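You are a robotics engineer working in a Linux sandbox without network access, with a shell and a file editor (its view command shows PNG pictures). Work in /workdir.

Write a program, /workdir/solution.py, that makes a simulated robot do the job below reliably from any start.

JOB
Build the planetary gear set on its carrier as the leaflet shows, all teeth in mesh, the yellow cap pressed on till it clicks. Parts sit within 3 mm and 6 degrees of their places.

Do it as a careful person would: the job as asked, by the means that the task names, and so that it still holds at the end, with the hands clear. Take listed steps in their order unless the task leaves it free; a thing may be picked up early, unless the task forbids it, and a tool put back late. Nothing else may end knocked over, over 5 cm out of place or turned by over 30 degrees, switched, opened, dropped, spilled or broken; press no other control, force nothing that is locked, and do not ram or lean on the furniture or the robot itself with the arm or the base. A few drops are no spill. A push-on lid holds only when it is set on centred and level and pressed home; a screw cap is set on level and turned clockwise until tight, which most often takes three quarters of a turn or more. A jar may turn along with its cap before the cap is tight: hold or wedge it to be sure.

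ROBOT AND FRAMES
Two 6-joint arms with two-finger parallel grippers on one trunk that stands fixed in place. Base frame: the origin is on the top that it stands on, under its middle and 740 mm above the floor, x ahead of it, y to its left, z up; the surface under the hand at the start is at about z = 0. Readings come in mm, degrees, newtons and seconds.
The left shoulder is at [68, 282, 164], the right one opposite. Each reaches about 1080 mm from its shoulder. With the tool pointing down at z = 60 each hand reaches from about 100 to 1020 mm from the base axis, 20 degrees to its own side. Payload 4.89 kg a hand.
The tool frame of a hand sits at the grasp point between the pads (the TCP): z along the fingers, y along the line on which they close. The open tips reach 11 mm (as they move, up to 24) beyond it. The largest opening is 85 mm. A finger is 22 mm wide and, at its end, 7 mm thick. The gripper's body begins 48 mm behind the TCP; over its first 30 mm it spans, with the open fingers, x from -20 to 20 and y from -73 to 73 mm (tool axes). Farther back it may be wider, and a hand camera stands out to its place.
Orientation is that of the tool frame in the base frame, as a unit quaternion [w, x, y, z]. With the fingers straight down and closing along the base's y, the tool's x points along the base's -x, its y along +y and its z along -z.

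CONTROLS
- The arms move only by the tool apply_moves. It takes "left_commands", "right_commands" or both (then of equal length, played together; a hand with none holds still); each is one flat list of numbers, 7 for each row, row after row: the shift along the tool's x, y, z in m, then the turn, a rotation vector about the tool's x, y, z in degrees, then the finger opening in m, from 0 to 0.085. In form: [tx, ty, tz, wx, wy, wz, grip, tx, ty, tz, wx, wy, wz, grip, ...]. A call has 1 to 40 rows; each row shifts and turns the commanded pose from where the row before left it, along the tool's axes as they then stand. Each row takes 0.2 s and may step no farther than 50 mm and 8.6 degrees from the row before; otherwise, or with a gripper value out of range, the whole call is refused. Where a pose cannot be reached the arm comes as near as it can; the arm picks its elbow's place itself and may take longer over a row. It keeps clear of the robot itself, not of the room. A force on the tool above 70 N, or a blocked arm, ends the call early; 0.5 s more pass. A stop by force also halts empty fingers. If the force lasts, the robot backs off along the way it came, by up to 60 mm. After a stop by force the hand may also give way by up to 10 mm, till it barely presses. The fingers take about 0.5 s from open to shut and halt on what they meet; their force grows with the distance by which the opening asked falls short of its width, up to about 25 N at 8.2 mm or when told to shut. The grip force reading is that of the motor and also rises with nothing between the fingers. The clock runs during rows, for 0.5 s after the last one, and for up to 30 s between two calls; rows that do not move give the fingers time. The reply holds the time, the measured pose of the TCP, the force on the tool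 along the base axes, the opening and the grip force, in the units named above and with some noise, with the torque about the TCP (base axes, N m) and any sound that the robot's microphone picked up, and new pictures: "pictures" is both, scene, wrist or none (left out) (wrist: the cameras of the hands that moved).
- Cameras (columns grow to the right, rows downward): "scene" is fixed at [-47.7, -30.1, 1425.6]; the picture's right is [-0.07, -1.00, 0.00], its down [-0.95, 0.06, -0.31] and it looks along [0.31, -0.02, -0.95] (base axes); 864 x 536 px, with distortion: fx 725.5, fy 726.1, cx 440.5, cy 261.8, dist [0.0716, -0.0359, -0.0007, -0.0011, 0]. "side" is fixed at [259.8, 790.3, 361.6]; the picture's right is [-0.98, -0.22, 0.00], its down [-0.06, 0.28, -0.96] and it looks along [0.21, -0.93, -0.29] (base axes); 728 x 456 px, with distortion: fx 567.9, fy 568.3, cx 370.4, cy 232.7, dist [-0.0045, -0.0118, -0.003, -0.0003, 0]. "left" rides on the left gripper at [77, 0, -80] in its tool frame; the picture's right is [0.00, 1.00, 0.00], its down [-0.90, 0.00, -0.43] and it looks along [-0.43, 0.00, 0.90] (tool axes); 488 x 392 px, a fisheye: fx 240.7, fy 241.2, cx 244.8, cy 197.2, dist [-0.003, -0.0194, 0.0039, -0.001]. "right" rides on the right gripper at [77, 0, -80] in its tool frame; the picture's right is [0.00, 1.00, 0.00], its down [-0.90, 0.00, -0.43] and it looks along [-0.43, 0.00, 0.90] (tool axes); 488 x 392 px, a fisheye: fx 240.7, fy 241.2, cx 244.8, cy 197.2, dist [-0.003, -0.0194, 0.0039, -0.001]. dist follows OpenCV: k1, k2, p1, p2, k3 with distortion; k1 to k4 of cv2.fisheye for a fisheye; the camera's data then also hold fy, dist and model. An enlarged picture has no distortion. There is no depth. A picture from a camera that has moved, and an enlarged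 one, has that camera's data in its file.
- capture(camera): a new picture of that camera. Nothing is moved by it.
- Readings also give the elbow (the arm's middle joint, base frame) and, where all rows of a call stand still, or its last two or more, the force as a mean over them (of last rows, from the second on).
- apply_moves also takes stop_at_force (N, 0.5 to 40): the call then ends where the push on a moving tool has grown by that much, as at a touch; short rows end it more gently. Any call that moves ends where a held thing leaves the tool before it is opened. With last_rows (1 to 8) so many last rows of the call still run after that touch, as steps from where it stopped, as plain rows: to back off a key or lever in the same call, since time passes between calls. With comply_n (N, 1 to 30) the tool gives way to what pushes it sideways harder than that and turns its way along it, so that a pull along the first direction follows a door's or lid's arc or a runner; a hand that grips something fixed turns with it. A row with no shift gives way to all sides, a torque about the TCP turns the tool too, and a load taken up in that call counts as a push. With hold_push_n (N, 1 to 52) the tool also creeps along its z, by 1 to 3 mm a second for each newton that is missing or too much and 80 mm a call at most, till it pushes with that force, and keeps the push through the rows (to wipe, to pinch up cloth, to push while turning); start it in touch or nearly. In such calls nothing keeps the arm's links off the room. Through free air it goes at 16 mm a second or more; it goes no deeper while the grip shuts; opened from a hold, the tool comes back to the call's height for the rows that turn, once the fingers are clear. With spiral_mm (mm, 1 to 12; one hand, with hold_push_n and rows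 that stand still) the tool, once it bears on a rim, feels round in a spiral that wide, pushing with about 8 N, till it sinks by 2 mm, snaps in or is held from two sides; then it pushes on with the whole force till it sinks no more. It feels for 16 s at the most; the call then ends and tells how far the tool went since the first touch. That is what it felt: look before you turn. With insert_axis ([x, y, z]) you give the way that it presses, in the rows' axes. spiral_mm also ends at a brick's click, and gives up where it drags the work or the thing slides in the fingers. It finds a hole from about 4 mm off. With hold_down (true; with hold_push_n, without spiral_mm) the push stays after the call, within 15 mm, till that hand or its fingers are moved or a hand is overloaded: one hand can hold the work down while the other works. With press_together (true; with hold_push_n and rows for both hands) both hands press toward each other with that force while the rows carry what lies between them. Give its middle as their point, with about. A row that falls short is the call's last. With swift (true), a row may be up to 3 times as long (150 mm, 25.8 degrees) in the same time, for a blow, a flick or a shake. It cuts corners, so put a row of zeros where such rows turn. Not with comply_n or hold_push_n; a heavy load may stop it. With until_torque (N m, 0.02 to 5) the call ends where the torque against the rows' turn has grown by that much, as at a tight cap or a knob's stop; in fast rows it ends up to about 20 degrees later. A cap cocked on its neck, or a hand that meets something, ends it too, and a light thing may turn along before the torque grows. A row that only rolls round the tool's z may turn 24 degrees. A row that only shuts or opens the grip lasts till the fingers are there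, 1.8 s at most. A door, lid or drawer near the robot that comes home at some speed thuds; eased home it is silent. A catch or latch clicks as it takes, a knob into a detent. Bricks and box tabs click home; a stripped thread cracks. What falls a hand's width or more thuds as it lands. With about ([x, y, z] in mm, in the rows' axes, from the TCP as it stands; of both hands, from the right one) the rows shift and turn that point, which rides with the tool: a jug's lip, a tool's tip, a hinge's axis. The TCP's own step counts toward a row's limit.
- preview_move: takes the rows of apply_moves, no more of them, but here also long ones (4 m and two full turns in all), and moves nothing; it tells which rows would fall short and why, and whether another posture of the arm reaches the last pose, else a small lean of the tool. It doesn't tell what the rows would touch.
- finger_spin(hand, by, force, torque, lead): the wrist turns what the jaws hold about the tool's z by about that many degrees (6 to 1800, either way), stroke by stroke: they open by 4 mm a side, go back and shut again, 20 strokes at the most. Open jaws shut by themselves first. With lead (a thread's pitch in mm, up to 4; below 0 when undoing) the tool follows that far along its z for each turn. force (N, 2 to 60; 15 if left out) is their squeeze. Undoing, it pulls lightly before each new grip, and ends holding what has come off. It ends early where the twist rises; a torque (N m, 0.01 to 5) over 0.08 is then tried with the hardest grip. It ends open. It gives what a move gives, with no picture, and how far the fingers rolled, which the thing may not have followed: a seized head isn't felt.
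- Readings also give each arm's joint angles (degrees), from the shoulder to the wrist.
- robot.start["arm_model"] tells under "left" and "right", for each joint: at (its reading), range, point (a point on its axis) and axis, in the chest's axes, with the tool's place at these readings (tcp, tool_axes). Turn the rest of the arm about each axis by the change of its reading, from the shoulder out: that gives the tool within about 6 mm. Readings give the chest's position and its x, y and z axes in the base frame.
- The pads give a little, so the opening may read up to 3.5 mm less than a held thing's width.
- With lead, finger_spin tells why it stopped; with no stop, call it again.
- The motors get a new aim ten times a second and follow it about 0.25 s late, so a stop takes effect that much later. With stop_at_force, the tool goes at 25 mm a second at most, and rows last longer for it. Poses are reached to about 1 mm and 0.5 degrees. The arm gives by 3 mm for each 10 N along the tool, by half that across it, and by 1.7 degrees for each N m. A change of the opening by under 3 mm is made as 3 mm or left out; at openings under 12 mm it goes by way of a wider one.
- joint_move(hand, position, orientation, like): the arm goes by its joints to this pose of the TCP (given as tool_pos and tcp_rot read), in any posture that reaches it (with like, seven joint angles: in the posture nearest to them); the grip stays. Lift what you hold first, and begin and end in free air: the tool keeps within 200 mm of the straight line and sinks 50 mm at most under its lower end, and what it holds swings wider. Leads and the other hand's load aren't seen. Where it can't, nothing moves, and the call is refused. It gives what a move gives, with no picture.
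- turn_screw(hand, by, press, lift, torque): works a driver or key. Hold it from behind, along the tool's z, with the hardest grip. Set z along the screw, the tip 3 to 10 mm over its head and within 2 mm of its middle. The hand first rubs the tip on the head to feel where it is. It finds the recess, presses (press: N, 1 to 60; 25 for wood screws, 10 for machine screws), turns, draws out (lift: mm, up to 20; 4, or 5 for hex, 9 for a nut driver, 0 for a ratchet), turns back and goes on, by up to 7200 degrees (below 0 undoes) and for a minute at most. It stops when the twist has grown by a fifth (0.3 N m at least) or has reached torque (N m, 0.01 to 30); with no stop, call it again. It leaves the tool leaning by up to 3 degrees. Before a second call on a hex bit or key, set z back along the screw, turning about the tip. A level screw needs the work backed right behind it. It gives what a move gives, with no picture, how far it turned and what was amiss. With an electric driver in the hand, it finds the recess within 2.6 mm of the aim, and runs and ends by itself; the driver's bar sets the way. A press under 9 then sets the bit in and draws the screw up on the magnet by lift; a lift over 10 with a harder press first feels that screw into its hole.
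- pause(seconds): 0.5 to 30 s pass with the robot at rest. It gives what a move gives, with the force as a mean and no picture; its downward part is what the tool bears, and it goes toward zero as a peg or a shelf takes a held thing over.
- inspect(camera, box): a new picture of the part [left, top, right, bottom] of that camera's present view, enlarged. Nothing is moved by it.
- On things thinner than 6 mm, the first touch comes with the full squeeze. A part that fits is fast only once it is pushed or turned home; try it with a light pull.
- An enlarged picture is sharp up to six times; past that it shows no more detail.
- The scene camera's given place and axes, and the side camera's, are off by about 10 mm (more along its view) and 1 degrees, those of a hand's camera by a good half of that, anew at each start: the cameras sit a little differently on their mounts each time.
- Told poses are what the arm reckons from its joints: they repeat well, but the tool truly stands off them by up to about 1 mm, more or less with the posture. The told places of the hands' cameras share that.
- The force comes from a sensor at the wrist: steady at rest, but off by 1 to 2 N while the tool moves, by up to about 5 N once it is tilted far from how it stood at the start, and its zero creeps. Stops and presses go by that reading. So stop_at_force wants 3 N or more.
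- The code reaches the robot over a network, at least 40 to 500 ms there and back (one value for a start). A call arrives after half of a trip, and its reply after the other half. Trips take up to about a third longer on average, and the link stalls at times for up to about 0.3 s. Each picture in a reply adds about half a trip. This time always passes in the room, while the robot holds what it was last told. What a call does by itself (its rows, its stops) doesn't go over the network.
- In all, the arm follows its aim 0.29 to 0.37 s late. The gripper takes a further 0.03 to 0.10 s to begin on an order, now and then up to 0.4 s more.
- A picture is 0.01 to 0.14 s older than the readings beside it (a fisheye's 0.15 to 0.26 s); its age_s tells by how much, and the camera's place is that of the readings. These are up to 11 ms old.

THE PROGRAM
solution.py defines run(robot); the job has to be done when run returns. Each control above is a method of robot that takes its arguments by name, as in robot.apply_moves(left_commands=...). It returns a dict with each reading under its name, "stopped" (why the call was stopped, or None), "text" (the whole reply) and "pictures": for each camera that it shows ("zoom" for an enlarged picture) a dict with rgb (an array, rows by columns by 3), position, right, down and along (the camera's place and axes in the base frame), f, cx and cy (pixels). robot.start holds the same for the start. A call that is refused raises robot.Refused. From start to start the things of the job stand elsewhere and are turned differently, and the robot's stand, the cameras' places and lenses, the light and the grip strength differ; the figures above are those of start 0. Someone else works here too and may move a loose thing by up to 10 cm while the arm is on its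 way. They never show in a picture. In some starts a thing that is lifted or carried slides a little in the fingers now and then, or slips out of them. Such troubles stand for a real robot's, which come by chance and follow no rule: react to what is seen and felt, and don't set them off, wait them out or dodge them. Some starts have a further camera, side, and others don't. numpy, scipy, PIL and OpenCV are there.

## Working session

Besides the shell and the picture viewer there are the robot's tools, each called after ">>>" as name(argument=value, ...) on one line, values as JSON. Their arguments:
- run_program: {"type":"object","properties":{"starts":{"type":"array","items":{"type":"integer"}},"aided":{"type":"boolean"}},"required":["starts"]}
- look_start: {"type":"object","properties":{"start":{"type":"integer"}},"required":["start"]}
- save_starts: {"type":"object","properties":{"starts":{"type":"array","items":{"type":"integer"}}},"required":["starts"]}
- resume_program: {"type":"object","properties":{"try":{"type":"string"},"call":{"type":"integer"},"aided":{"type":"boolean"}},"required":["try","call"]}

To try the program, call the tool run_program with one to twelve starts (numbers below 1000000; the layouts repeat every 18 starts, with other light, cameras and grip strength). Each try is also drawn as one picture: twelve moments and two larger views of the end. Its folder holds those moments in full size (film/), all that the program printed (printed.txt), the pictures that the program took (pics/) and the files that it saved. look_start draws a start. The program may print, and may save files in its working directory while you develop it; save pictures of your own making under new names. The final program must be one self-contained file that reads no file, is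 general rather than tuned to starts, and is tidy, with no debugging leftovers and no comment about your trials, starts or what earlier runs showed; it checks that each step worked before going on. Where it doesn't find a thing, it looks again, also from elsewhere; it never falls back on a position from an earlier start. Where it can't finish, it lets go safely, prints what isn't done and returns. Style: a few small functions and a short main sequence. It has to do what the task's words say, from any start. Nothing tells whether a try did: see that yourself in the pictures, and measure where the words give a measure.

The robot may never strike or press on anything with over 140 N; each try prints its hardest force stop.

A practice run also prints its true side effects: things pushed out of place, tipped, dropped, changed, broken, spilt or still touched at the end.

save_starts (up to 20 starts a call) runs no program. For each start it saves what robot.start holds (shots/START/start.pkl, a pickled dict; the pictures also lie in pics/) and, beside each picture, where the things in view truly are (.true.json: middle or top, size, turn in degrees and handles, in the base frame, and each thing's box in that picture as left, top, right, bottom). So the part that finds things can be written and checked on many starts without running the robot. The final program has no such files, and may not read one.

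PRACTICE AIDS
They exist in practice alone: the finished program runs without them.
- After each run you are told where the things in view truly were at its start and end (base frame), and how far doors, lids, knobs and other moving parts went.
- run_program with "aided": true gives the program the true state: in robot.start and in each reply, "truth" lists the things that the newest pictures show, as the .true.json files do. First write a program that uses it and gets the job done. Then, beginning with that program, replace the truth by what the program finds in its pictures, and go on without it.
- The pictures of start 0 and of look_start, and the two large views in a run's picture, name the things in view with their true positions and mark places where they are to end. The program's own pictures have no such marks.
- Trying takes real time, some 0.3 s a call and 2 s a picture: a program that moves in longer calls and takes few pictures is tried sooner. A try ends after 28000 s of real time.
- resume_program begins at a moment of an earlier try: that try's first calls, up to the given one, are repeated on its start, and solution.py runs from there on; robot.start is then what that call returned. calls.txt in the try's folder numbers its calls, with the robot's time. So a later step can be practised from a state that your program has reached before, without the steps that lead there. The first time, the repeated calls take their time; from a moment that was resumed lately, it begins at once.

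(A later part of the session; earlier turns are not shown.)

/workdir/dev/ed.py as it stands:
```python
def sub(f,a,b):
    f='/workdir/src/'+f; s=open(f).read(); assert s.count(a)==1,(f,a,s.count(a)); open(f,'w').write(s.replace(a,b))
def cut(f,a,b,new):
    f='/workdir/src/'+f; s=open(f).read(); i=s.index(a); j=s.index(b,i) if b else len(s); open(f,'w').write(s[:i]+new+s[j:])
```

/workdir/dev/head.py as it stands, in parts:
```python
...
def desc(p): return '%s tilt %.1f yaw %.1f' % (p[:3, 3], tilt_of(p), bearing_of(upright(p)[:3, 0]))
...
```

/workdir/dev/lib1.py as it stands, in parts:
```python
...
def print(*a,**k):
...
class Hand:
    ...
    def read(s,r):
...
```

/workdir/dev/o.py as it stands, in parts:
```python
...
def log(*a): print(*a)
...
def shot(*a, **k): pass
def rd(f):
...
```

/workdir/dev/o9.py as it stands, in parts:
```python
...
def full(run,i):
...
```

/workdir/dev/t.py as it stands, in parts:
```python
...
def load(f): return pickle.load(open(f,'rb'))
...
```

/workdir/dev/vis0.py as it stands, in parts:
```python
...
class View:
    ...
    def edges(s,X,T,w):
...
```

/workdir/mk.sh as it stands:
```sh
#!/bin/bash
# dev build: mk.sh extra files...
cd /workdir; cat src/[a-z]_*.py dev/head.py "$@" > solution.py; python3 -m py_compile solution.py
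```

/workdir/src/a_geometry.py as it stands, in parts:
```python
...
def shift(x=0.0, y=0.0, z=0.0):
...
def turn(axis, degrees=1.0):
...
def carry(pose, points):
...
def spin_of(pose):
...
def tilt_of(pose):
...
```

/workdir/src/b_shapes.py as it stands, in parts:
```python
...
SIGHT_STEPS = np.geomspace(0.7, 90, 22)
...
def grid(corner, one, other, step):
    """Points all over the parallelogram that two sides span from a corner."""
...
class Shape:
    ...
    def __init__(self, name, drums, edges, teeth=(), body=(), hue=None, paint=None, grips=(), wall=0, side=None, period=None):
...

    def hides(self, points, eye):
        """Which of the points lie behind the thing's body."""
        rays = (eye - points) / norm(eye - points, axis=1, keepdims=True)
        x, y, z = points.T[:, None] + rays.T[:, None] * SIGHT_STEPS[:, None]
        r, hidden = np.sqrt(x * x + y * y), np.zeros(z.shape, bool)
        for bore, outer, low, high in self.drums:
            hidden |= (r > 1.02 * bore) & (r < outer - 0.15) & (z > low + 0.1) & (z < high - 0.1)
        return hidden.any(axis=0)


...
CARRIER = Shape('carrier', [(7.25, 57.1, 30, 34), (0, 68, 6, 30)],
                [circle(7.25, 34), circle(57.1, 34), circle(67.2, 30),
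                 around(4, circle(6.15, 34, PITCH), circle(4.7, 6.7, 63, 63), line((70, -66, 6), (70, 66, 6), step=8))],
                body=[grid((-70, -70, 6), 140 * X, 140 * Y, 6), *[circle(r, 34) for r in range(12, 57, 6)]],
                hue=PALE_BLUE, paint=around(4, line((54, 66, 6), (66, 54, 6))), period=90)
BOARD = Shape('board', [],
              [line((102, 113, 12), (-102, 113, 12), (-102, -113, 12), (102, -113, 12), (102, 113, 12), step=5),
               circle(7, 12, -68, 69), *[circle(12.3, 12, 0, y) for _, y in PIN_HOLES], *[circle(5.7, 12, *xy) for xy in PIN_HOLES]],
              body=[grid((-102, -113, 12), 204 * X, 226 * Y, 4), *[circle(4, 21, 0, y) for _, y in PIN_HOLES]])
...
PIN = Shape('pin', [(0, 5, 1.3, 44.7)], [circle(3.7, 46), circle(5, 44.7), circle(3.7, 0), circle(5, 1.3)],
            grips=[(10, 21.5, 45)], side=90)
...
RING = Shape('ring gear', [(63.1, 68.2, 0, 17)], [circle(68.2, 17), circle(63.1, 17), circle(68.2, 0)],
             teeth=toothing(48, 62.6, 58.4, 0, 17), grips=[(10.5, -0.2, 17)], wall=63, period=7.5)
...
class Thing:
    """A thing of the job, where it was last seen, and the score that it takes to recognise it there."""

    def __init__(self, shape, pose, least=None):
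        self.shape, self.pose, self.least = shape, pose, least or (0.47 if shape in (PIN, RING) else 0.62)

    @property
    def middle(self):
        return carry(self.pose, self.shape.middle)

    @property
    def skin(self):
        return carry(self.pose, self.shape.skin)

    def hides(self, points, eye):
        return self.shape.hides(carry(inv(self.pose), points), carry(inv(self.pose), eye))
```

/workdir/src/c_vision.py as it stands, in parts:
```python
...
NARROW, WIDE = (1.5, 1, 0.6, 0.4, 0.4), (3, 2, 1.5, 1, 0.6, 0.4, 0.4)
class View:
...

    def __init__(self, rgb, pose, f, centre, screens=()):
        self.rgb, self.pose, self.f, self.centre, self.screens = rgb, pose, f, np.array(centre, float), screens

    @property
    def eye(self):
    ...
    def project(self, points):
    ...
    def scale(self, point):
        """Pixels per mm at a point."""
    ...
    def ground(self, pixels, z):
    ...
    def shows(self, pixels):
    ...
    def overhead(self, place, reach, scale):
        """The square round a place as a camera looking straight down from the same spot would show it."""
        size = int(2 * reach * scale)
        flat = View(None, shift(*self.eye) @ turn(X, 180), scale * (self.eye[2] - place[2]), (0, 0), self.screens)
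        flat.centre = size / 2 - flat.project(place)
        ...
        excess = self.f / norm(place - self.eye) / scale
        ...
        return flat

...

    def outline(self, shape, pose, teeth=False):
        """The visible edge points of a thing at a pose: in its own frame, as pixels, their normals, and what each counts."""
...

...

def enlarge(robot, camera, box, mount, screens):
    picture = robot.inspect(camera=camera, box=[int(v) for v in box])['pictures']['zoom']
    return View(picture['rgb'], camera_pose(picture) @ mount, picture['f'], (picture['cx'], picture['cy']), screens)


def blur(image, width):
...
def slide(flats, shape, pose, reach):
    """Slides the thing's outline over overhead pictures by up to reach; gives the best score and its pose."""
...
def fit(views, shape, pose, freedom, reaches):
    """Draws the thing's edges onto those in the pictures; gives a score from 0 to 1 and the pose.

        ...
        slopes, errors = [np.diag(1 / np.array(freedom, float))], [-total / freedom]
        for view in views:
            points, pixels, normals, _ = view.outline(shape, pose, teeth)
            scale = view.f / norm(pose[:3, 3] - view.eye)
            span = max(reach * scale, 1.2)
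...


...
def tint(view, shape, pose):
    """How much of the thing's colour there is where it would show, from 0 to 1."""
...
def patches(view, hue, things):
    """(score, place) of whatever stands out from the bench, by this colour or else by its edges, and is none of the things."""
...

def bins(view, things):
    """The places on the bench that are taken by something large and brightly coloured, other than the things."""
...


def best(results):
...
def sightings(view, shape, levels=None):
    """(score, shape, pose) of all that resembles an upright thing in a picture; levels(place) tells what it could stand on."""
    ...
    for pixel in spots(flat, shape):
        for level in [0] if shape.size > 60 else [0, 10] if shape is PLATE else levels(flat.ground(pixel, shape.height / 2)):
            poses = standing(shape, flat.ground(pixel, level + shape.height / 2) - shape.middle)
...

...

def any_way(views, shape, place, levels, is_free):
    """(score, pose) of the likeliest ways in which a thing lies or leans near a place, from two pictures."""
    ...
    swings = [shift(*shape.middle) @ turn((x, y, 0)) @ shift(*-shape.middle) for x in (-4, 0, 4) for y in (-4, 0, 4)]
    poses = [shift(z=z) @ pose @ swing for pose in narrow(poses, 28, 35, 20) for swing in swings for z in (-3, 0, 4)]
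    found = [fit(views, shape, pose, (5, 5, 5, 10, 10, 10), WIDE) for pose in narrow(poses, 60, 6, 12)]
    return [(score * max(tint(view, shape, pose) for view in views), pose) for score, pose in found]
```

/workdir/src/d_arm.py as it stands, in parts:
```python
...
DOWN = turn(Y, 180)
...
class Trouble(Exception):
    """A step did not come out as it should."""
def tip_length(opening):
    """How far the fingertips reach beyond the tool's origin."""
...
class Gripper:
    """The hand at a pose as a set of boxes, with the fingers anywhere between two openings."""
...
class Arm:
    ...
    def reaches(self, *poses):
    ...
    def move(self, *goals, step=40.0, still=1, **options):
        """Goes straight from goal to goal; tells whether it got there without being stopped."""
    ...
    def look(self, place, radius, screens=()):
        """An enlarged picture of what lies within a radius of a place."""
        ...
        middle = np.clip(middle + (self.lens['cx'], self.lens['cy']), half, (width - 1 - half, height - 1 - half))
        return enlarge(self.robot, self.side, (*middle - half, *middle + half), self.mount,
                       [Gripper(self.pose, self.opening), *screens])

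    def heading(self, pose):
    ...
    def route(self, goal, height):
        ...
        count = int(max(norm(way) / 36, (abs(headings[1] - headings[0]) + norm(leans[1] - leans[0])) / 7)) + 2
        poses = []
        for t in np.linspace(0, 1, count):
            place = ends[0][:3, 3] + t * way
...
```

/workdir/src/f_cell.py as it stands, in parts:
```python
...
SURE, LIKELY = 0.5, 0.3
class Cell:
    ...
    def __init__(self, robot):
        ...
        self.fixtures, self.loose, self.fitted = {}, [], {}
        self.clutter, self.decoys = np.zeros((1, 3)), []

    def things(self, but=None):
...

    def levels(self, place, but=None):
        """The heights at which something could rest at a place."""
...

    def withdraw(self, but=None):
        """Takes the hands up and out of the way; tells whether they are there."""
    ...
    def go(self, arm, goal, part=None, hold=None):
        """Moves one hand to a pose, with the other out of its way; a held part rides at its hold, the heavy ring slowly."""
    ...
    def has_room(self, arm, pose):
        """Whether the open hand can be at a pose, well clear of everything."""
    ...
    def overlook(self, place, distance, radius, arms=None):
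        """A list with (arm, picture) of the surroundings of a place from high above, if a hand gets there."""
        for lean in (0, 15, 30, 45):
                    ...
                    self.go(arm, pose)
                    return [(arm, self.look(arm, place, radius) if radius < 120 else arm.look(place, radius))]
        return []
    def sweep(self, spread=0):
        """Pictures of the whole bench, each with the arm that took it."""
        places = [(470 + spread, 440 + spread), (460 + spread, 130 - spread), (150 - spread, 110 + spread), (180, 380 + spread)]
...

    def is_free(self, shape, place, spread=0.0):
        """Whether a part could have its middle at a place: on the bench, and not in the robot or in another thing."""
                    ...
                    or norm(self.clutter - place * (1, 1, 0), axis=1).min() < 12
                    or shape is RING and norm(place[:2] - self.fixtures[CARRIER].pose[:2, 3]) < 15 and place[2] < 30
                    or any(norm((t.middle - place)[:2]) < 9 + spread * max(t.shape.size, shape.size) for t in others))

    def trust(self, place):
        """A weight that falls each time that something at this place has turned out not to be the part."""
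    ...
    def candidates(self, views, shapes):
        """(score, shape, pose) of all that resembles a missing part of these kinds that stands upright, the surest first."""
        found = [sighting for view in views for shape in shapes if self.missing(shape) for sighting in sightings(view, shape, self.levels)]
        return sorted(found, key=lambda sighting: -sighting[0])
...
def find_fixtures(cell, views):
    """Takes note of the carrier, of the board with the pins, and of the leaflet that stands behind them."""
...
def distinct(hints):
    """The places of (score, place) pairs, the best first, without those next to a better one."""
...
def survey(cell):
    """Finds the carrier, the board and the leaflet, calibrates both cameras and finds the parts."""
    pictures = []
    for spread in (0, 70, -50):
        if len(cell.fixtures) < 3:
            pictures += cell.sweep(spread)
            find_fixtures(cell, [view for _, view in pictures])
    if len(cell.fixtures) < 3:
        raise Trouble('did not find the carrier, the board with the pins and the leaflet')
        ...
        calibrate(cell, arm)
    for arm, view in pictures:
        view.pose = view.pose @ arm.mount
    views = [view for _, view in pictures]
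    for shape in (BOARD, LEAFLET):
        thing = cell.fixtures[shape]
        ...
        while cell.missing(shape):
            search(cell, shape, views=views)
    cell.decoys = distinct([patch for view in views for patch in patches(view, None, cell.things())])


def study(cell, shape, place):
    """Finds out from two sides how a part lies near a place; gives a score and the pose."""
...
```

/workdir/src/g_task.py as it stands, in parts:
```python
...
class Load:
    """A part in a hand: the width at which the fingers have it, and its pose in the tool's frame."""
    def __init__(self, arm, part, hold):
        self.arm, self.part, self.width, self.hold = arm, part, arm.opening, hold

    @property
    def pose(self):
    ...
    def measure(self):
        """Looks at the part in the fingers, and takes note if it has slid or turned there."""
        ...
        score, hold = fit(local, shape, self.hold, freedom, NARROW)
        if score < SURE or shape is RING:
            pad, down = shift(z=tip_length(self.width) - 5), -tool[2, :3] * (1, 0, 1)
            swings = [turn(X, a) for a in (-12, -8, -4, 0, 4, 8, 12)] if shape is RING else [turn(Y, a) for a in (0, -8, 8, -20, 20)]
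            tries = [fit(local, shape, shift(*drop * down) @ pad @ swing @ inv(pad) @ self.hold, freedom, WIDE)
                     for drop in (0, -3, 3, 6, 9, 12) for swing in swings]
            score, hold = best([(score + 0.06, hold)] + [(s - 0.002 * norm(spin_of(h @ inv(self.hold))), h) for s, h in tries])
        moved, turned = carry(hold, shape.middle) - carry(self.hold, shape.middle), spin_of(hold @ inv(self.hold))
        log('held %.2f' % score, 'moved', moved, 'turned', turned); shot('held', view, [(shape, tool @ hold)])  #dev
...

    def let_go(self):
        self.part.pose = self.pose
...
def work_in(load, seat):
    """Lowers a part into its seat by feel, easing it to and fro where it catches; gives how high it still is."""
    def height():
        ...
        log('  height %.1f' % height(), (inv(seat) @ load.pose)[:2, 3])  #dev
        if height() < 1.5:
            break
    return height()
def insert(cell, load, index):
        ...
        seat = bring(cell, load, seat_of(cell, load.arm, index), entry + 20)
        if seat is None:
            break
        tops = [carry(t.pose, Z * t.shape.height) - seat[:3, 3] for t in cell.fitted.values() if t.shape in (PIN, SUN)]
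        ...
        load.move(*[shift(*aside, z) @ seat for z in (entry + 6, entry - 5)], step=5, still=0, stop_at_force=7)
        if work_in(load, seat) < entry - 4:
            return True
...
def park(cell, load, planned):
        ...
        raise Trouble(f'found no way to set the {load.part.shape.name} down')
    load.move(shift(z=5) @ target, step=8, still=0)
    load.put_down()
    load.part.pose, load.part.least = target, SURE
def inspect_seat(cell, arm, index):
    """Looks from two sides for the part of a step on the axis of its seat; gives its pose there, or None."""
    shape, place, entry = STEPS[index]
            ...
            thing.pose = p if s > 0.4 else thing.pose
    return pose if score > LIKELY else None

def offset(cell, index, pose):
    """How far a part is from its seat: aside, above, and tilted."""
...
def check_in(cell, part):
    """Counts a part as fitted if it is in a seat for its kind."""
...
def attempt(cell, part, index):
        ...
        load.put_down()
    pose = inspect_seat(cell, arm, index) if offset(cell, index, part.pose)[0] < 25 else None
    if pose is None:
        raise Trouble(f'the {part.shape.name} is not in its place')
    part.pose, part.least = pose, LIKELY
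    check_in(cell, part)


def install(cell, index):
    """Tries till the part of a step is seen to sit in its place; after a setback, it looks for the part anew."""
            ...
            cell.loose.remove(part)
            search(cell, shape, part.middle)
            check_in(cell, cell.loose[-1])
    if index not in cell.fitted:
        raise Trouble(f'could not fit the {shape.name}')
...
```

View /workdir/v/a.png

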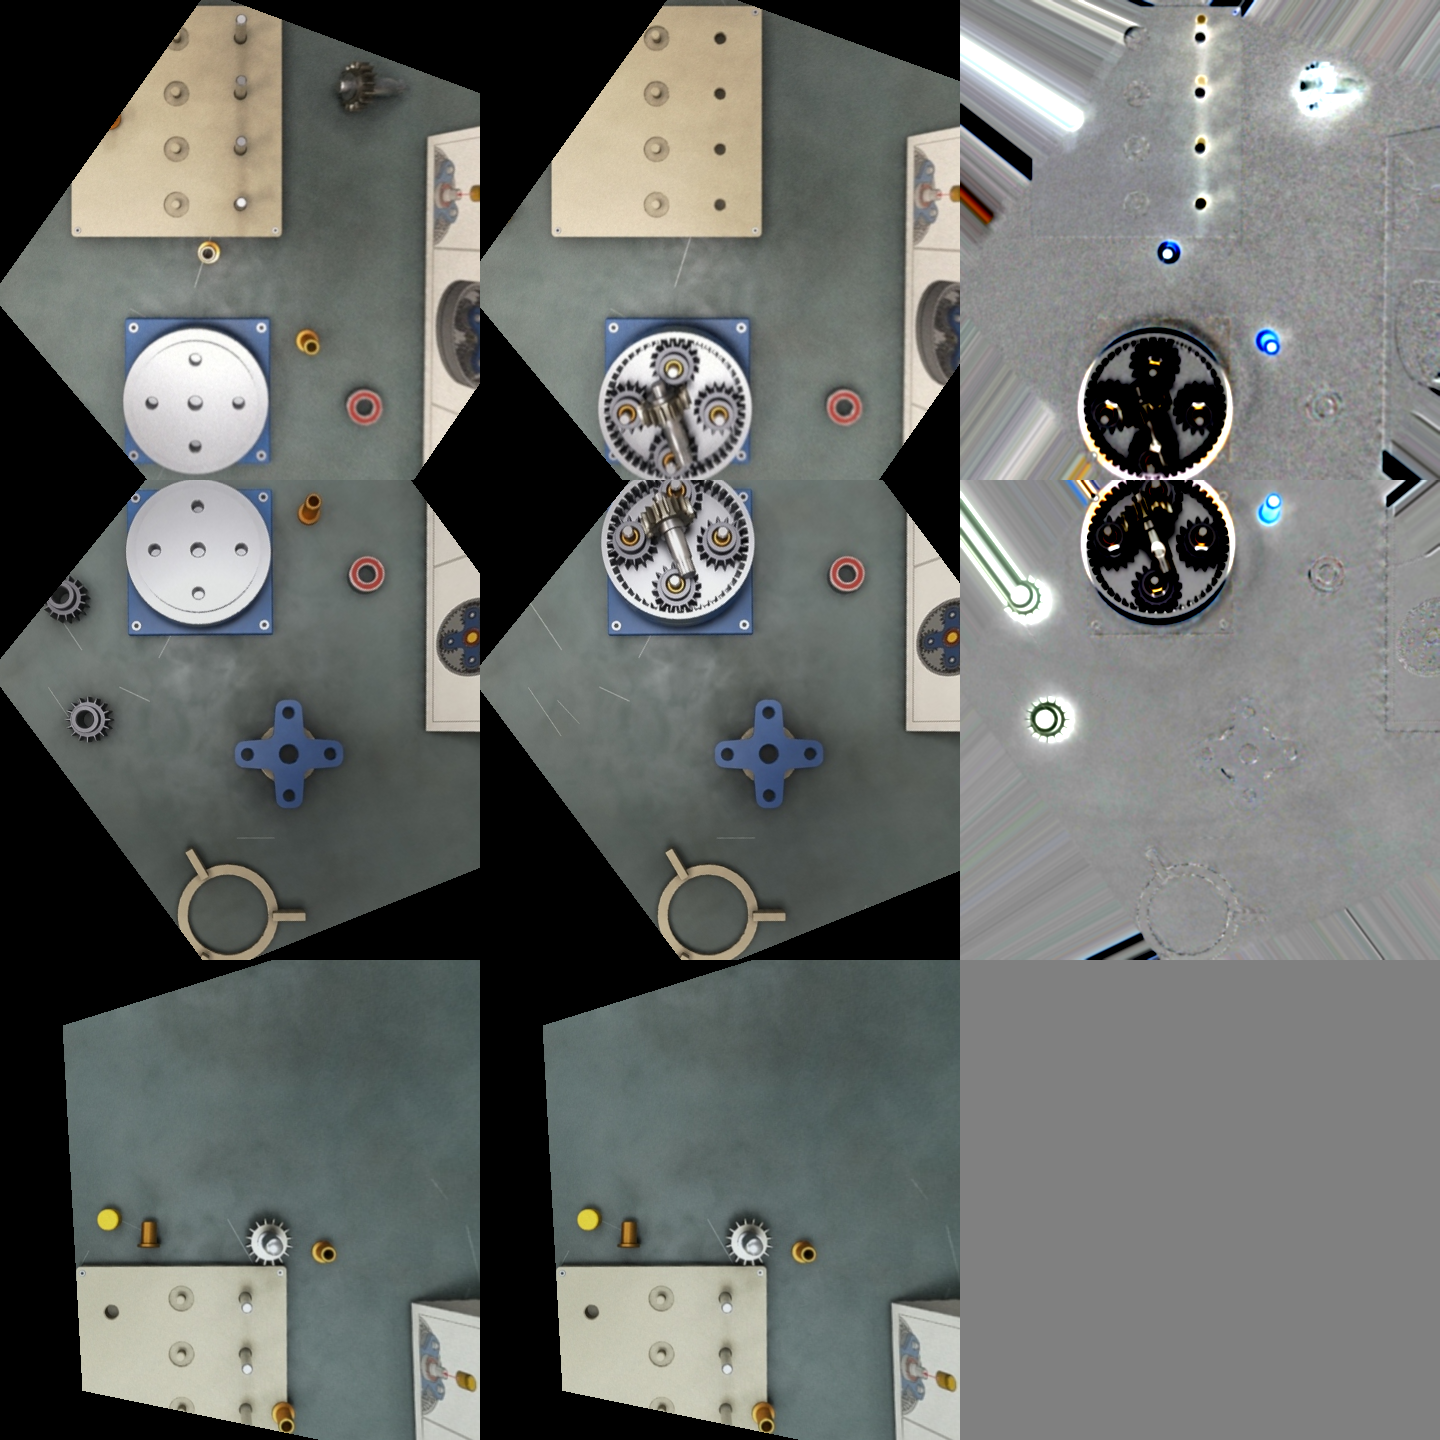

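```bash
cd /workdir && python3 mont.py v/b.png 4 400 runs/018_start2/p036_held.jpg runs/018_start2/p037_held.jpg $(ls runs/018_start2/p*_held.jpg | head -1) runs/018_start4/p094_held.jpg runs/018_start4/p108_held.jpg runs/018_start4/p110_held.jpg runs/018_start4/p113_seat.jpg runs/018_start4/p114_seat.jpg
```

```text
(no output)
```

View /workdir/v/b.png

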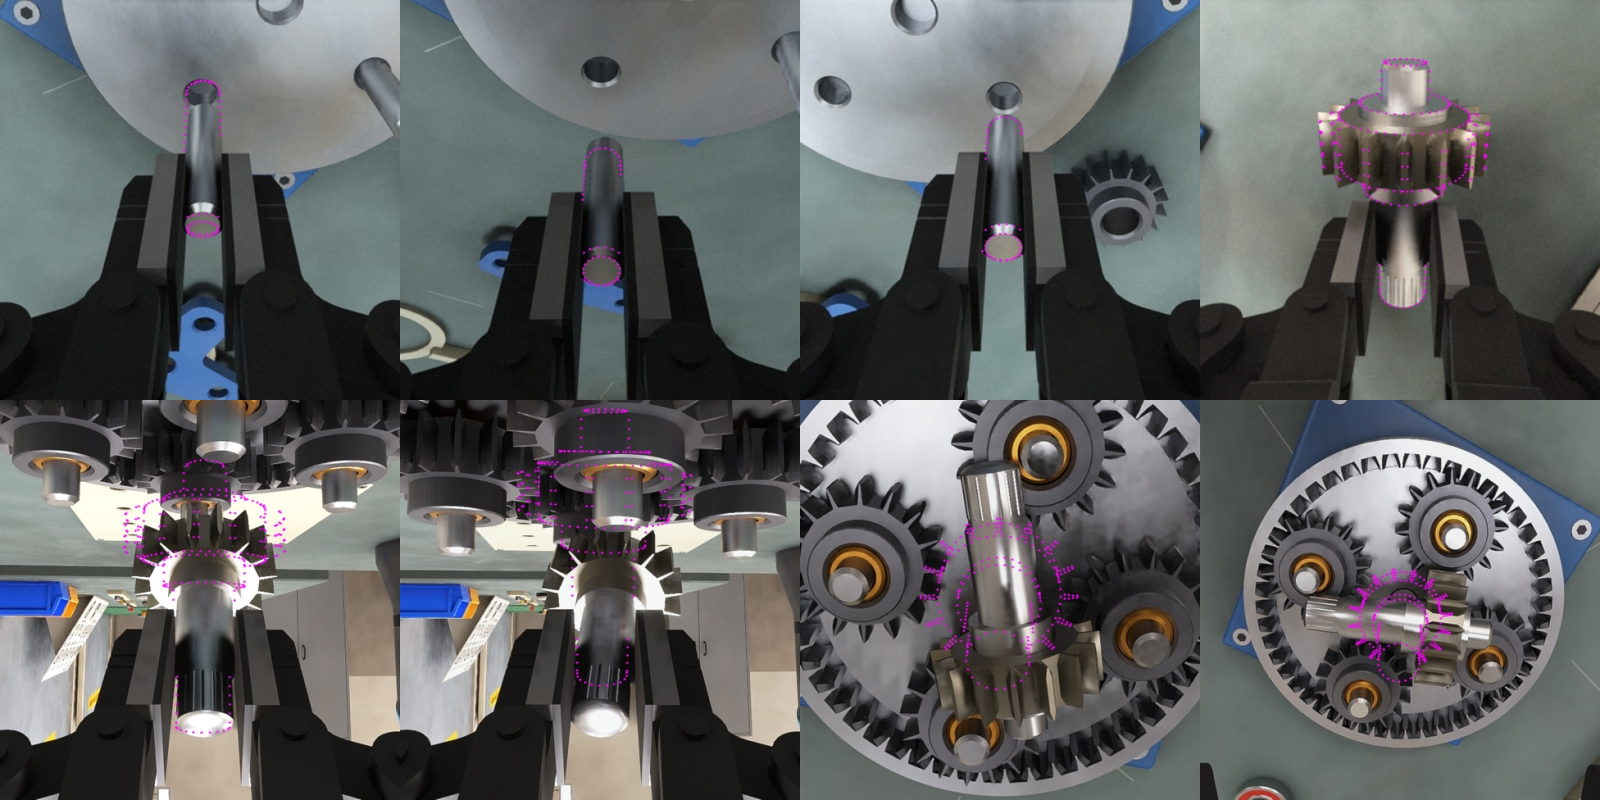

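```bash
cd /workdir && cat > /tmp/e.py <<'E'
exec(open('/workdir/dev/ed.py').read())
# shapes
cut('b_shapes.py','    def hides(self, points, eye):\n        """Which','PITCH =','''    def contains(self, x, y, z):
        r, inside = np.sqrt(x * x + y * y), np.zeros(z.shape, bool)
        for bore, outer, low, high in self.drums:
            inside |= (r > 1.02 * bore) & (r < outer - 0.15) & (z > low + 0.1) & (z < high - 0.1)
        return inside

    def hides(self, points, eye):
        """Which of the points lie behind the thing's body."""
        rays = (eye - points) / norm(eye - points, axis=1, keepdims=True)
        return self.contains(*points.T[:, None] + rays.T[:, None] * SIGHT_STEPS[:, None]).any(axis=0)


''')
sub('b_shapes.py','''A thing of the job, where it was last seen, and''','''A thing of the job, where it was first and last seen, and''')
sub('b_shapes.py',"else 0.62)\n","else 0.62)\n        self.origin = self.middle\n")
# vision
sub('c_vision.py','''    def __init__(self, rgb, pose, f, centre, screens=()):
        self.rgb, self.pose, self.f, self.centre, self.screens = rgb, pose, f, np.array(centre, float), screens
''','''    def __init__(self, rgb, pose, f, centre, screens=()):
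        self.rgb, self.pose, self.f, self.centre, self.screens = rgb, pose, f, np.array(centre, float), screens
        self.source = self.fresh = None
''')
sub('c_vision.py',"scale * (self.eye[2] - place[2]), (0, 0), self.screens)","scale * (self.eye[2] - place[2]), (0, 0))")
sub('c_vision.py','    def outline(','''    def compare(self, before, place):
        """Notes how much there is round each pixel that has edges, and was not there in an earlier picture of the place."""
        pixels = before.project(self.ground(np.indices(self.rgb.shape[1::-1]).T, place[2])).astype(np.float32)
        old = cv2.remap(before.tone, pixels, None, cv2.INTER_LINEAR, borderMode=cv2.BORDER_REPLICATE)
        tone = self.tone * np.median(old / self.tone, axis=(0, 1))
        changed = np.maximum(tone - cv2.dilate(old, None), cv2.erode(old, None) - tone).max(axis=2) > 9
        edged = blur(norm(self.flow, axis=2), 2 * self.scale(place)) > 0.2
        self.fresh = blur(changed & edged & before.shows(pixels), 4 * self.scale(place))

    def outline(''')
sub('c_vision.py','def bins(','''def freshness(views, points):
    """How new each point looks in the one of the compared pictures that shows it least so; 0 if none shows it."""
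    values = np.full((len(views), len(points)), np.inf)
    for view, row in zip(views, values):
        pixels = view.project(points)
        seen = view.shows(pixels)
        for screen in view.screens:
            seen[seen] = ~screen.hides(points[seen], view.eye)
        row[seen] = view.fresh[tuple(pixels[seen].astype(int).T[::-1])]
    return np.nan_to_num(values.min(axis=0), posinf=0)


def bins(''')
cut('c_vision.py','def any_way(','    poses = []\n    for tilt','''def any_way(views, shape, place, levels, possible):
    """(score, pose) of the likeliest possible ways in which a thing lies or leans near a place, from two pictures."""
    def narrow(poses, scale, reach, count):
        flats = [view.overhead(place, shape.size + 50, np.clip(scale / shape.size, 0.5, 1.8)) for view in views]
        found = sorted((slide(flats, shape, pose, reach) for pose in poses), key=lambda f: -f[0] * tint(flats[0], shape, f[1]))
        return itertools.islice(filter(possible, (pose for _, pose in found)), count)

''')
sub('c_vision.py',"narrow(poses, 28, 35, 20)","narrow(poses, 28, 14 + shape.size / 2, 20)")
sub('c_vision.py',"for view in views), pose) for score, pose in found]","for view in views), pose) for score, pose in found if possible(pose)]")
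# arm
sub('d_arm.py','''        return enlarge(self.robot, self.side, (*middle - half, *middle + half), self.mount,
                       [Gripper(self.pose, self.opening), *screens])
''','''        view = enlarge(self.robot, self.side, (*middle - half, *middle + half), self.mount)
        view.screens, view.source = [Gripper(self.pose, self.opening), *screens], (self, self.pose, place, radius)
        return view
''')
sub('c_vision.py',"def enlarge(robot, camera, box, mount, screens):","def enlarge(robot, camera, box, mount):")
sub('c_vision.py',"(picture['cx'], picture['cy']), screens)","(picture['cx'], picture['cy']))")
# cell
sub('f_cell.py',"        self.clutter, self.decoys = np.zeros((1, 3)), []\n","        self.clutter, self.decoys, self.records = np.zeros((1, 3)), [], {}\n")
cut('f_cell.py','    def levels(','    def withdraw(','''    def levels(self, place, reach=8):
        """The heights at which something could rest within reach of a place."""
        tops = [12.0 * (abs(carry(inv(self.fixtures[BOARD].pose), place)[:2]) < BOARD.edges[:, :2].max(axis=0) + side * reach).all()
                for side in (-1, 1)]
        skin = np.vstack([thing.skin for thing in (self.fixtures[CARRIER], *self.fitted.values())])
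        heights = skin[norm(skin[:, :2] - place[:2], axis=1) < reach, 2]
        return np.unique(np.r_[tops, 7 * np.round((heights + 1) / 7) - 1].round())

''')
sub('f_cell.py','''"""A list with (arm, picture) of the surroundings of a place from high above, if a hand gets there."""''','''"""A list with a picture of the surroundings of a place from high above, if a hand gets there."""''')
sub('f_cell.py',"return [(arm, self.look(arm, place, radius) if radius < 120 else arm.look(place, radius))]","return [self.look(arm, place, radius) if radius < 120 else arm.look(place, radius)]")
sub('f_cell.py','''Pictures of the whole bench, each with the arm that took it.''','''Pictures of the whole bench.''')
sub('f_cell.py','    def is_free(','''    def review(self):
        """Takes the recorded pictures anew and compares them with the old ones."""
        for before in self.records.values():
            arm, pose, place, radius = before.source
            arm.grip = 85.0
            self.go(arm, pose)
            view = arm.look(place, radius, [self.fixtures[CARRIER], *self.fitted.values()])
            view.compare(before, place)
            shot('review', view); shot('before', before)  #dev
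            yield view

    def is_free(''')
sub('f_cell.py',"    def trust(",'''    def is_possible(self, shape, pose):
        """Whether a part could be at a pose without reaching into the bench or into what has been built."""
        skin = carry(pose, shape.skin[::3])
        return (self.is_free(shape, carry(pose, shape.middle)) and skin[:, 2].min() > -4 and
                sum(t.shape.contains(*carry(inv(t.pose), skin).T).mean() for t in (self.fixtures[CARRIER], *self.fitted.values())) < 0.2)

    def trust(''')
sub('f_cell.py','''                    or shape is RING and norm(place[:2] - self.fixtures[CARRIER].pose[:2, 3]) < 15 and place[2] < 30
''','')
sub('f_cell.py','''    pictures = []
    for spread in (0, 70, -50):
        if len(cell.fixtures) < 3:
            pictures += cell.sweep(spread)
            find_fixtures(cell, [view for _, view in pictures])
''','''    views = []
    for spread in (0, 70, -50):
        if len(cell.fixtures) < 3:
            views += cell.sweep(spread)
            find_fixtures(cell, views)
''')
sub('f_cell.py','''    for arm, view in pictures:
        view.pose = view.pose @ arm.mount
    views = [view for _, view in pictures]
''','''    for view in views:
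        view.pose = view.pose @ view.source[0].mount
''')
sub('f_cell.py','''            search(cell, shape, views=views)
    cell.decoys = distinct([patch for view in views for patch in patches(view, None, cell.things())])
''','''            search(cell, shape, views)
    cell.records = dict(enumerate(views))
''')
cut('f_cell.py','def study(',None,'''def study(cell, shape, place, possible):
    """Finds out from two sides how a part lies near a place; gives a score and the pose."""
    radius, found = shape.size + 40, [(0, None)]
    for first in cell.overlook(place, max(200, 2.6 * radius), radius):
        arm = first.source[0]
        poses = [arm.aim @ shift(*aside) for aside in (70 * Y, -70 * Y, 70 * X, -70 * X)]
        cell.go(arm, next((pose for pose in poses if cell.has_room(arm, pose) and arm.reaches(pose)), arm.aim))
        views = [first, cell.look(arm, place, radius)]
        found += any_way(views, shape, place, cell.levels(place, shape.size), possible)
        s, p = best(found); log('study', shape.name, place, '%.2f' % s, desc(p) if s else ''); [shot('study', v, [(shape, p)] if s else []) for v in views]  #dev
    return best(found)


def news(cell, views):
    """(score, place) of whatever has turned up on the bench or on the carrier, from compared pictures."""
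    above = [grid((-70, -70, z), 140 * X, 140 * Y, 4) for z in range(38, 100, 8)]
    above = [p for p in carry(cell.fixtures[CARRIER].pose, np.vstack(above)) if p[2] < 38 + 4 * len(cell.fitted)]
    places = np.vstack([grid((-60, -700, 11), 850 * X, 1400 * Y, 4), *above])
    return [(value, place) for value, place in zip(freshness(views, places), places) if value > 0.2]


def pick_out(cell, shape, views, origin=None):
    """Studies the places in some pictures at which a part of this kind might lie; gives the part, or None.

    With an origin, the pictures are compared ones, and the part has to be new in them or still at its origin.
    """
    def possible(pose):
        return cell.is_possible(shape, pose) and (origin is None or norm(carry(pose, shape.middle) - origin) < 5
                                                  or freshness(views, carry(pose, shape.skin[::9])).mean() > 0.22)

    hints = [(score, carry(pose, shape.middle)) for score, _, pose in cell.candidates(views, [shape]) if score > 0.2 and possible(pose)]
    if origin is not None:
        hints += news(cell, views) + [(0.3, origin)]
    elif shape is not RING:
        hints += [patch for view in views for patch in patches(view, shape.hue, cell.things())]
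    places = distinct([(score * cell.trust(place), place) for score, place in hints if cell.is_free(shape, place, 0.25)])
    log('hints', [p.round() for p in places[:6]])  #dev
    found = [(0.22, None)]
    for place in places[:6]:
        score, pose = study(cell, shape, place, possible)
        if score:
            found.append((score * cell.trust(carry(pose, shape.middle)) ** 0.5, Thing(shape, pose, least=0.65 * score)))
        if best(found)[0] > 0.36:
            break
        cell.decoys.append(place)
    return best(found)[1]


def search(cell, shape, views, origin=None):
    """Looks for a part of this kind in the pictures at hand, then all over the bench again from elsewhere."""
    part = pick_out(cell, shape, views, origin) or pick_out(cell, shape, cell.sweep(70)) or pick_out(cell, shape, cell.sweep(-50))
    if not part:
        raise Trouble(f'found no {shape.name}')
    cell.loose.append(part)
    return part
''')
sub('f_cell.py',"sightings(view, shape, self.levels)]","sightings(view, shape, self.levels)]")
sub('c_vision.py',"levels(flat.ground(pixel, shape.height / 2)):","levels(flat.ground(pixel, shape.height / 2))[-3:]:")
# task
sub('g_task.py','''            search(cell, shape, part.middle)
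            check_in(cell, cell.loose[-1])
''','''            check_in(cell, search(cell, shape, list(cell.review()), part.origin))
''')
sub('g_task.py',"gives its pose there, or None.","gives its pose there, or None, and a picture of it all.")
sub('g_task.py',"return pose if score > LIKELY else None","return pose if score > LIKELY else None, views[1]")
sub('g_task.py',"pose = inspect_seat(cell, arm, index) if offset(cell, index, part.pose)[0] < 25 else None","pose, view = inspect_seat(cell, arm, index) if offset(cell, index, part.pose)[0] < 25 else (None, None)")
sub('g_task.py',"""    part.pose, part.least = pose, LIKELY
    check_in(cell, part)
""","""    part.pose, part.least = pose, LIKELY
    check_in(cell, part)
    if index in cell.fitted:
        cell.records[CARRIER] = view
""")
sub('g_task.py',"""    load.move(shift(z=5) @ target, step=8, still=0)
""","")
sub('g_task.py',"part, arm.opening, hold\n","part, arm.opening, hold\n        self.hanging, self.recognised = tilt_of(part.pose) < 20, True\n")
cut('g_task.py',"        if score < SURE or shape is RING:","        moved, turned","""        if score < SURE or shape is RING:
            score, hold = best([(score + 0.06, hold), *self.slips(local, freedom)])
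        self.recognised = score > 0.17
""")
sub('g_task.py',"    def let_go(",'''    def slips(self, views, freedom):
        """(score, hold) of the ways in which the part may have slid down, or swung about the pads."""
        shape, down = self.part.shape, -self.arm.pose[2, :3] * (1, 0, 1)
        pad = shift(*carry(self.hold, (0, shape.wall, carry(inv(self.hold), Z * (tip_length(self.width) - 6))[2]) @ np.eye(3)))
        if shape is RING:
            swings, cost = [turn(X, angle) for angle in range(-12, 13, 4)], 0.002
        else:
            swings, cost = [turn(Y, angle) for angle in range(-56, 57, 7)], 0.008 if self.hanging else 0.001
        for drop, swing in itertools.product(range(-3, 16, 3), swings):
            score, hold = fit(views, shape, shift(*drop * down) @ pad @ swing @ inv(pad) @ self.hold, freedom, WIDE)
            yield score - cost * min(20, norm(spin_of(hold @ inv(self.hold)))), hold

    def let_go(''')
sub('g_task.py',"carry(self.hold, (0, shape.wall, carry(inv(self.hold), Z * (tip_length(self.width) - 6))[2]) @ np.eye(3)))","carry(self.hold, Y * shape.wall + Z * carry(inv(self.hold), Z * (tip_length(self.width) - 6))))")
sub('g_task.py',"        if height() < 1.5:\n            break","        if height() < 1.5 or not load.recognised:\n            break")
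sub('g_task.py',"        if seat is None:\n            break","        if seat is None or not load.recognised:\n            break")
sub('g_task.py',"if work_in(load, seat) < entry - 4:","if work_in(load, seat) < entry - 4 and load.recognised:")
E
cp -r src /tmp/src_018; python3 /tmp/e.py && ./mk.sh && cat > dev/p2.py <<'E'
exec(open('/workdir/dev/o.py').read())
class A: pass
for f,prev,hang in (('018_start2/p036',None,True),('018_start4/p108',None,False),('018_start4/p094',None,False)):
    v,it=rd(f'runs/{f}_held.pkl'); sh,pose=it[0]; tool=v.screens[0].pose; hold=inv(tool)@pose
    if sh is PIN: hold=shift(z=tip_length(10)+24.2)@DOWN
    a=A(); a.pose=tool; a.opening=sh.grips[0][0]; a.look=lambda *x:v
    L=Load(a,Thing(sh,pose),hold); L.hanging=hang; t=time.time(); L.measure(); print(f,desc(tool@L.hold),'%.1fs'%(time.time()-t))
E
python3 dev/p2.py
```

```text
held 0.52 moved [0.36 0.3  5.41] turned [ 0.26 -0.81  0.03]
018_start2/p036 [387.86 -40.87  46.98] tilt 0.4 yaw -52.5 0.8s
held 0.58 moved [-9.7   0.15  7.38] turned [ -4.05 -35.23  -5.89]
018_start4/p108 [381.19  32.12  68.08] tilt 35.2 yaw 61.9 2.1s
held 0.54 moved [ 0.12  0.02 -0.14] turned [-0.22 -0.02  0.01]
018_start4/p094 [513.18 126.67  54.1 ] tilt 108.6 yaw -40.4 2.1s
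```

```bash
cd /workdir && echo "DROP = {'all': 0.3}" > dev/drop.py && ./mk.sh dev/drop.py
```

```text
(no output)
```

>>> run_program(starts=[15,4], aided=true)

```text
start 15: the program ran to its end; ended at 987 s after 435 calls; force stops 0; side effects: none; picture: runs/019_start15/film.png
truly, at the start (base frame, mm): planet pin middle [427.0, 346.0, 26.0], turned -90.0 degrees; flanged bush middle [489.0, 371.0, 9.0], turned -87.0 degrees; planet gear middle [319.0, -264.0, 11.0], turned -59.0 degrees; planet pin middle [427.0, 292.0, 26.0], turned -90.0 degrees; flanged bush middle [358.0, 258.0, 24.0], turned -90.0 degrees; planet gear middle [195.0, 77.0, 11.0], turned 109.0 degrees; planet pin middle [427.0, 238.0, 26.0], turned -90.0 degrees; flanged bush middle [250.0, 182.0, 12.0], turned 134.0 degrees; planet gear middle [288.0, -130.0, 11.0], turned -92.0 degrees; planet pin middle [427.0, 184.0, 26.0], turned -90.0 degrees; flanged bush middle [337.0, 128.0, 12.0], turned 19.0 degrees; planet gear middle [365.0, -135.0, 11.0], turned 0.0 degrees; ring gear middle [259.0, -413.0, 9.0], turned 154.0 degrees; sun gear middle [269.0, 94.0, 36.0], turned 81.0 degrees; carrier plate middle [470.0, -190.0, 13.0], turned -90.0 degrees; ball bearing middle [533.0, 70.0, 5.0], turned 45.0 degrees
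truly, at the end (base frame, mm): planet pin middle [427.0, 346.0, 26.0], turned -90.0 degrees; flanged bush middle [489.0, 371.0, 9.0], turned -87.0 degrees; planet gear middle [319.0, -264.0, 11.0], turned -59.0 degrees; planet pin middle [348.0, 4.0, 52.0], turned -124.0 degrees; flanged bush middle [358.0, 258.0, 24.0], turned -90.0 degrees; planet gear middle [195.0, 77.0, 11.0], turned 109.0 degrees; planet pin middle [385.0, 40.0, 46.0], turned -121.0 degrees; flanged bush middle [250.0, 182.0, 12.0], turned 134.0 degrees; planet gear middle [288.0, -130.0, 11.0], turned -92.0 degrees; planet pin middle [425.0, 0.0, 46.0], turned -105.0 degrees; flanged bush middle [337.0, 128.0, 12.0], turned 19.0 degrees; planet gear middle [365.0, -135.0, 11.0], turned 0.0 degrees; ring gear middle [259.0, -413.0, 9.0], turned 154.0 degrees; sun gear middle [269.0, 94.0, 36.0], turned 81.0 degrees; carrier plate middle [470.0, -190.0, 13.0], turned -90.0 degrees; ball bearing middle [533.0, 70.0, 5.0], turned 45.0 degrees
Not done: could not fit the pin. Still to be fitted: pin, pin, bush, bush, bush, bush, ring gear, planet gear, planet gear, planet gear, planet gear, sun gear, carrier plate, bearing, cap.

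start 4: the program ran to its end; ended at 1038 s after 507 calls; force stops 0; side effects: none; picture: runs/019_start4/film.png
truly, at the start (base frame, mm): planet pin middle [427.0, 346.0, 26.0], turned -90.0 degrees; flanged bush middle [300.0, 268.0, 24.0], turned 119.0 degrees; planet gear middle [253.0, -37.0, 11.0], turned -105.0 degrees; planet pin middle [427.0, 292.0, 26.0], turned -90.0 degrees; flanged bush middle [396.0, 137.0, 12.0], turned -99.0 degrees; planet gear middle [276.0, -155.0, 11.0], turned 134.0 degrees; planet pin middle [427.0, 238.0, 26.0], turned -90.0 degrees; flanged bush middle [250.0, 297.0, 12.0], turned 52.0 degrees; planet gear middle [147.0, 34.0, 11.0], turned -50.0 degrees; planet pin middle [427.0, 184.0, 26.0], turned -90.0 degrees; flanged bush middle [494.0, 49.0, 12.0], turned 143.0 degrees; planet gear middle [140.0, -216.0, 11.0], turned 162.0 degrees; ring gear middle [231.0, -369.0, 9.0], turned 104.0 degrees; sun gear middle [552.0, 296.0, 18.0], turned 108.0 degrees; carrier plate middle [470.0, -190.0, 13.0], turned -90.0 degrees; ball bearing middle [549.0, -14.0, 5.0], turned -86.0 degrees
truly, at the end (base frame, mm): planet pin middle [455.0, 139.0, 5.0], turned 64.0 degrees; flanged bush middle [300.0, 268.0, 24.0], turned 119.0 degrees; planet gear middle [253.0, -37.0, 11.0], turned -105.0 degrees; planet pin middle [345.0, 0.0, 46.0], turned 167.0 degrees; flanged bush middle [396.0, 137.0, 12.0], turned -99.0 degrees; planet gear middle [276.0, -155.0, 11.0], turned 134.0 degrees; planet pin middle [385.0, 40.0, 46.0], turned -120.0 degrees; flanged bush middle [250.0, 297.0, 12.0], turned 52.0 degrees; planet gear middle [147.0, 34.0, 11.0], turned -50.0 degrees; planet pin middle [425.0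, 0.0, 46.0], turned -105.0 degrees; flanged bush middle [494.0, 49.0, 12.0], turned 143.0 degrees; planet gear middle [140.0, -216.0, 11.0], turned 162.0 degrees; ring gear middle [231.0, -369.0, 9.0], turned 104.0 degrees; sun gear middle [552.0, 296.0, 18.0], turned 108.0 degrees; carrier plate middle [470.0, -190.0, 13.0], turned -90.0 degrees; ball bearing middle [549.0, -14.0, 5.0], turned -86.0 degrees
Not done: could not fit the pin. Still to be fitted: pin, bush, bush, bush, bush, ring gear, planet gear, planet gear, planet gear, planet gear, sun gear, carrier plate, bearing, cap.
```

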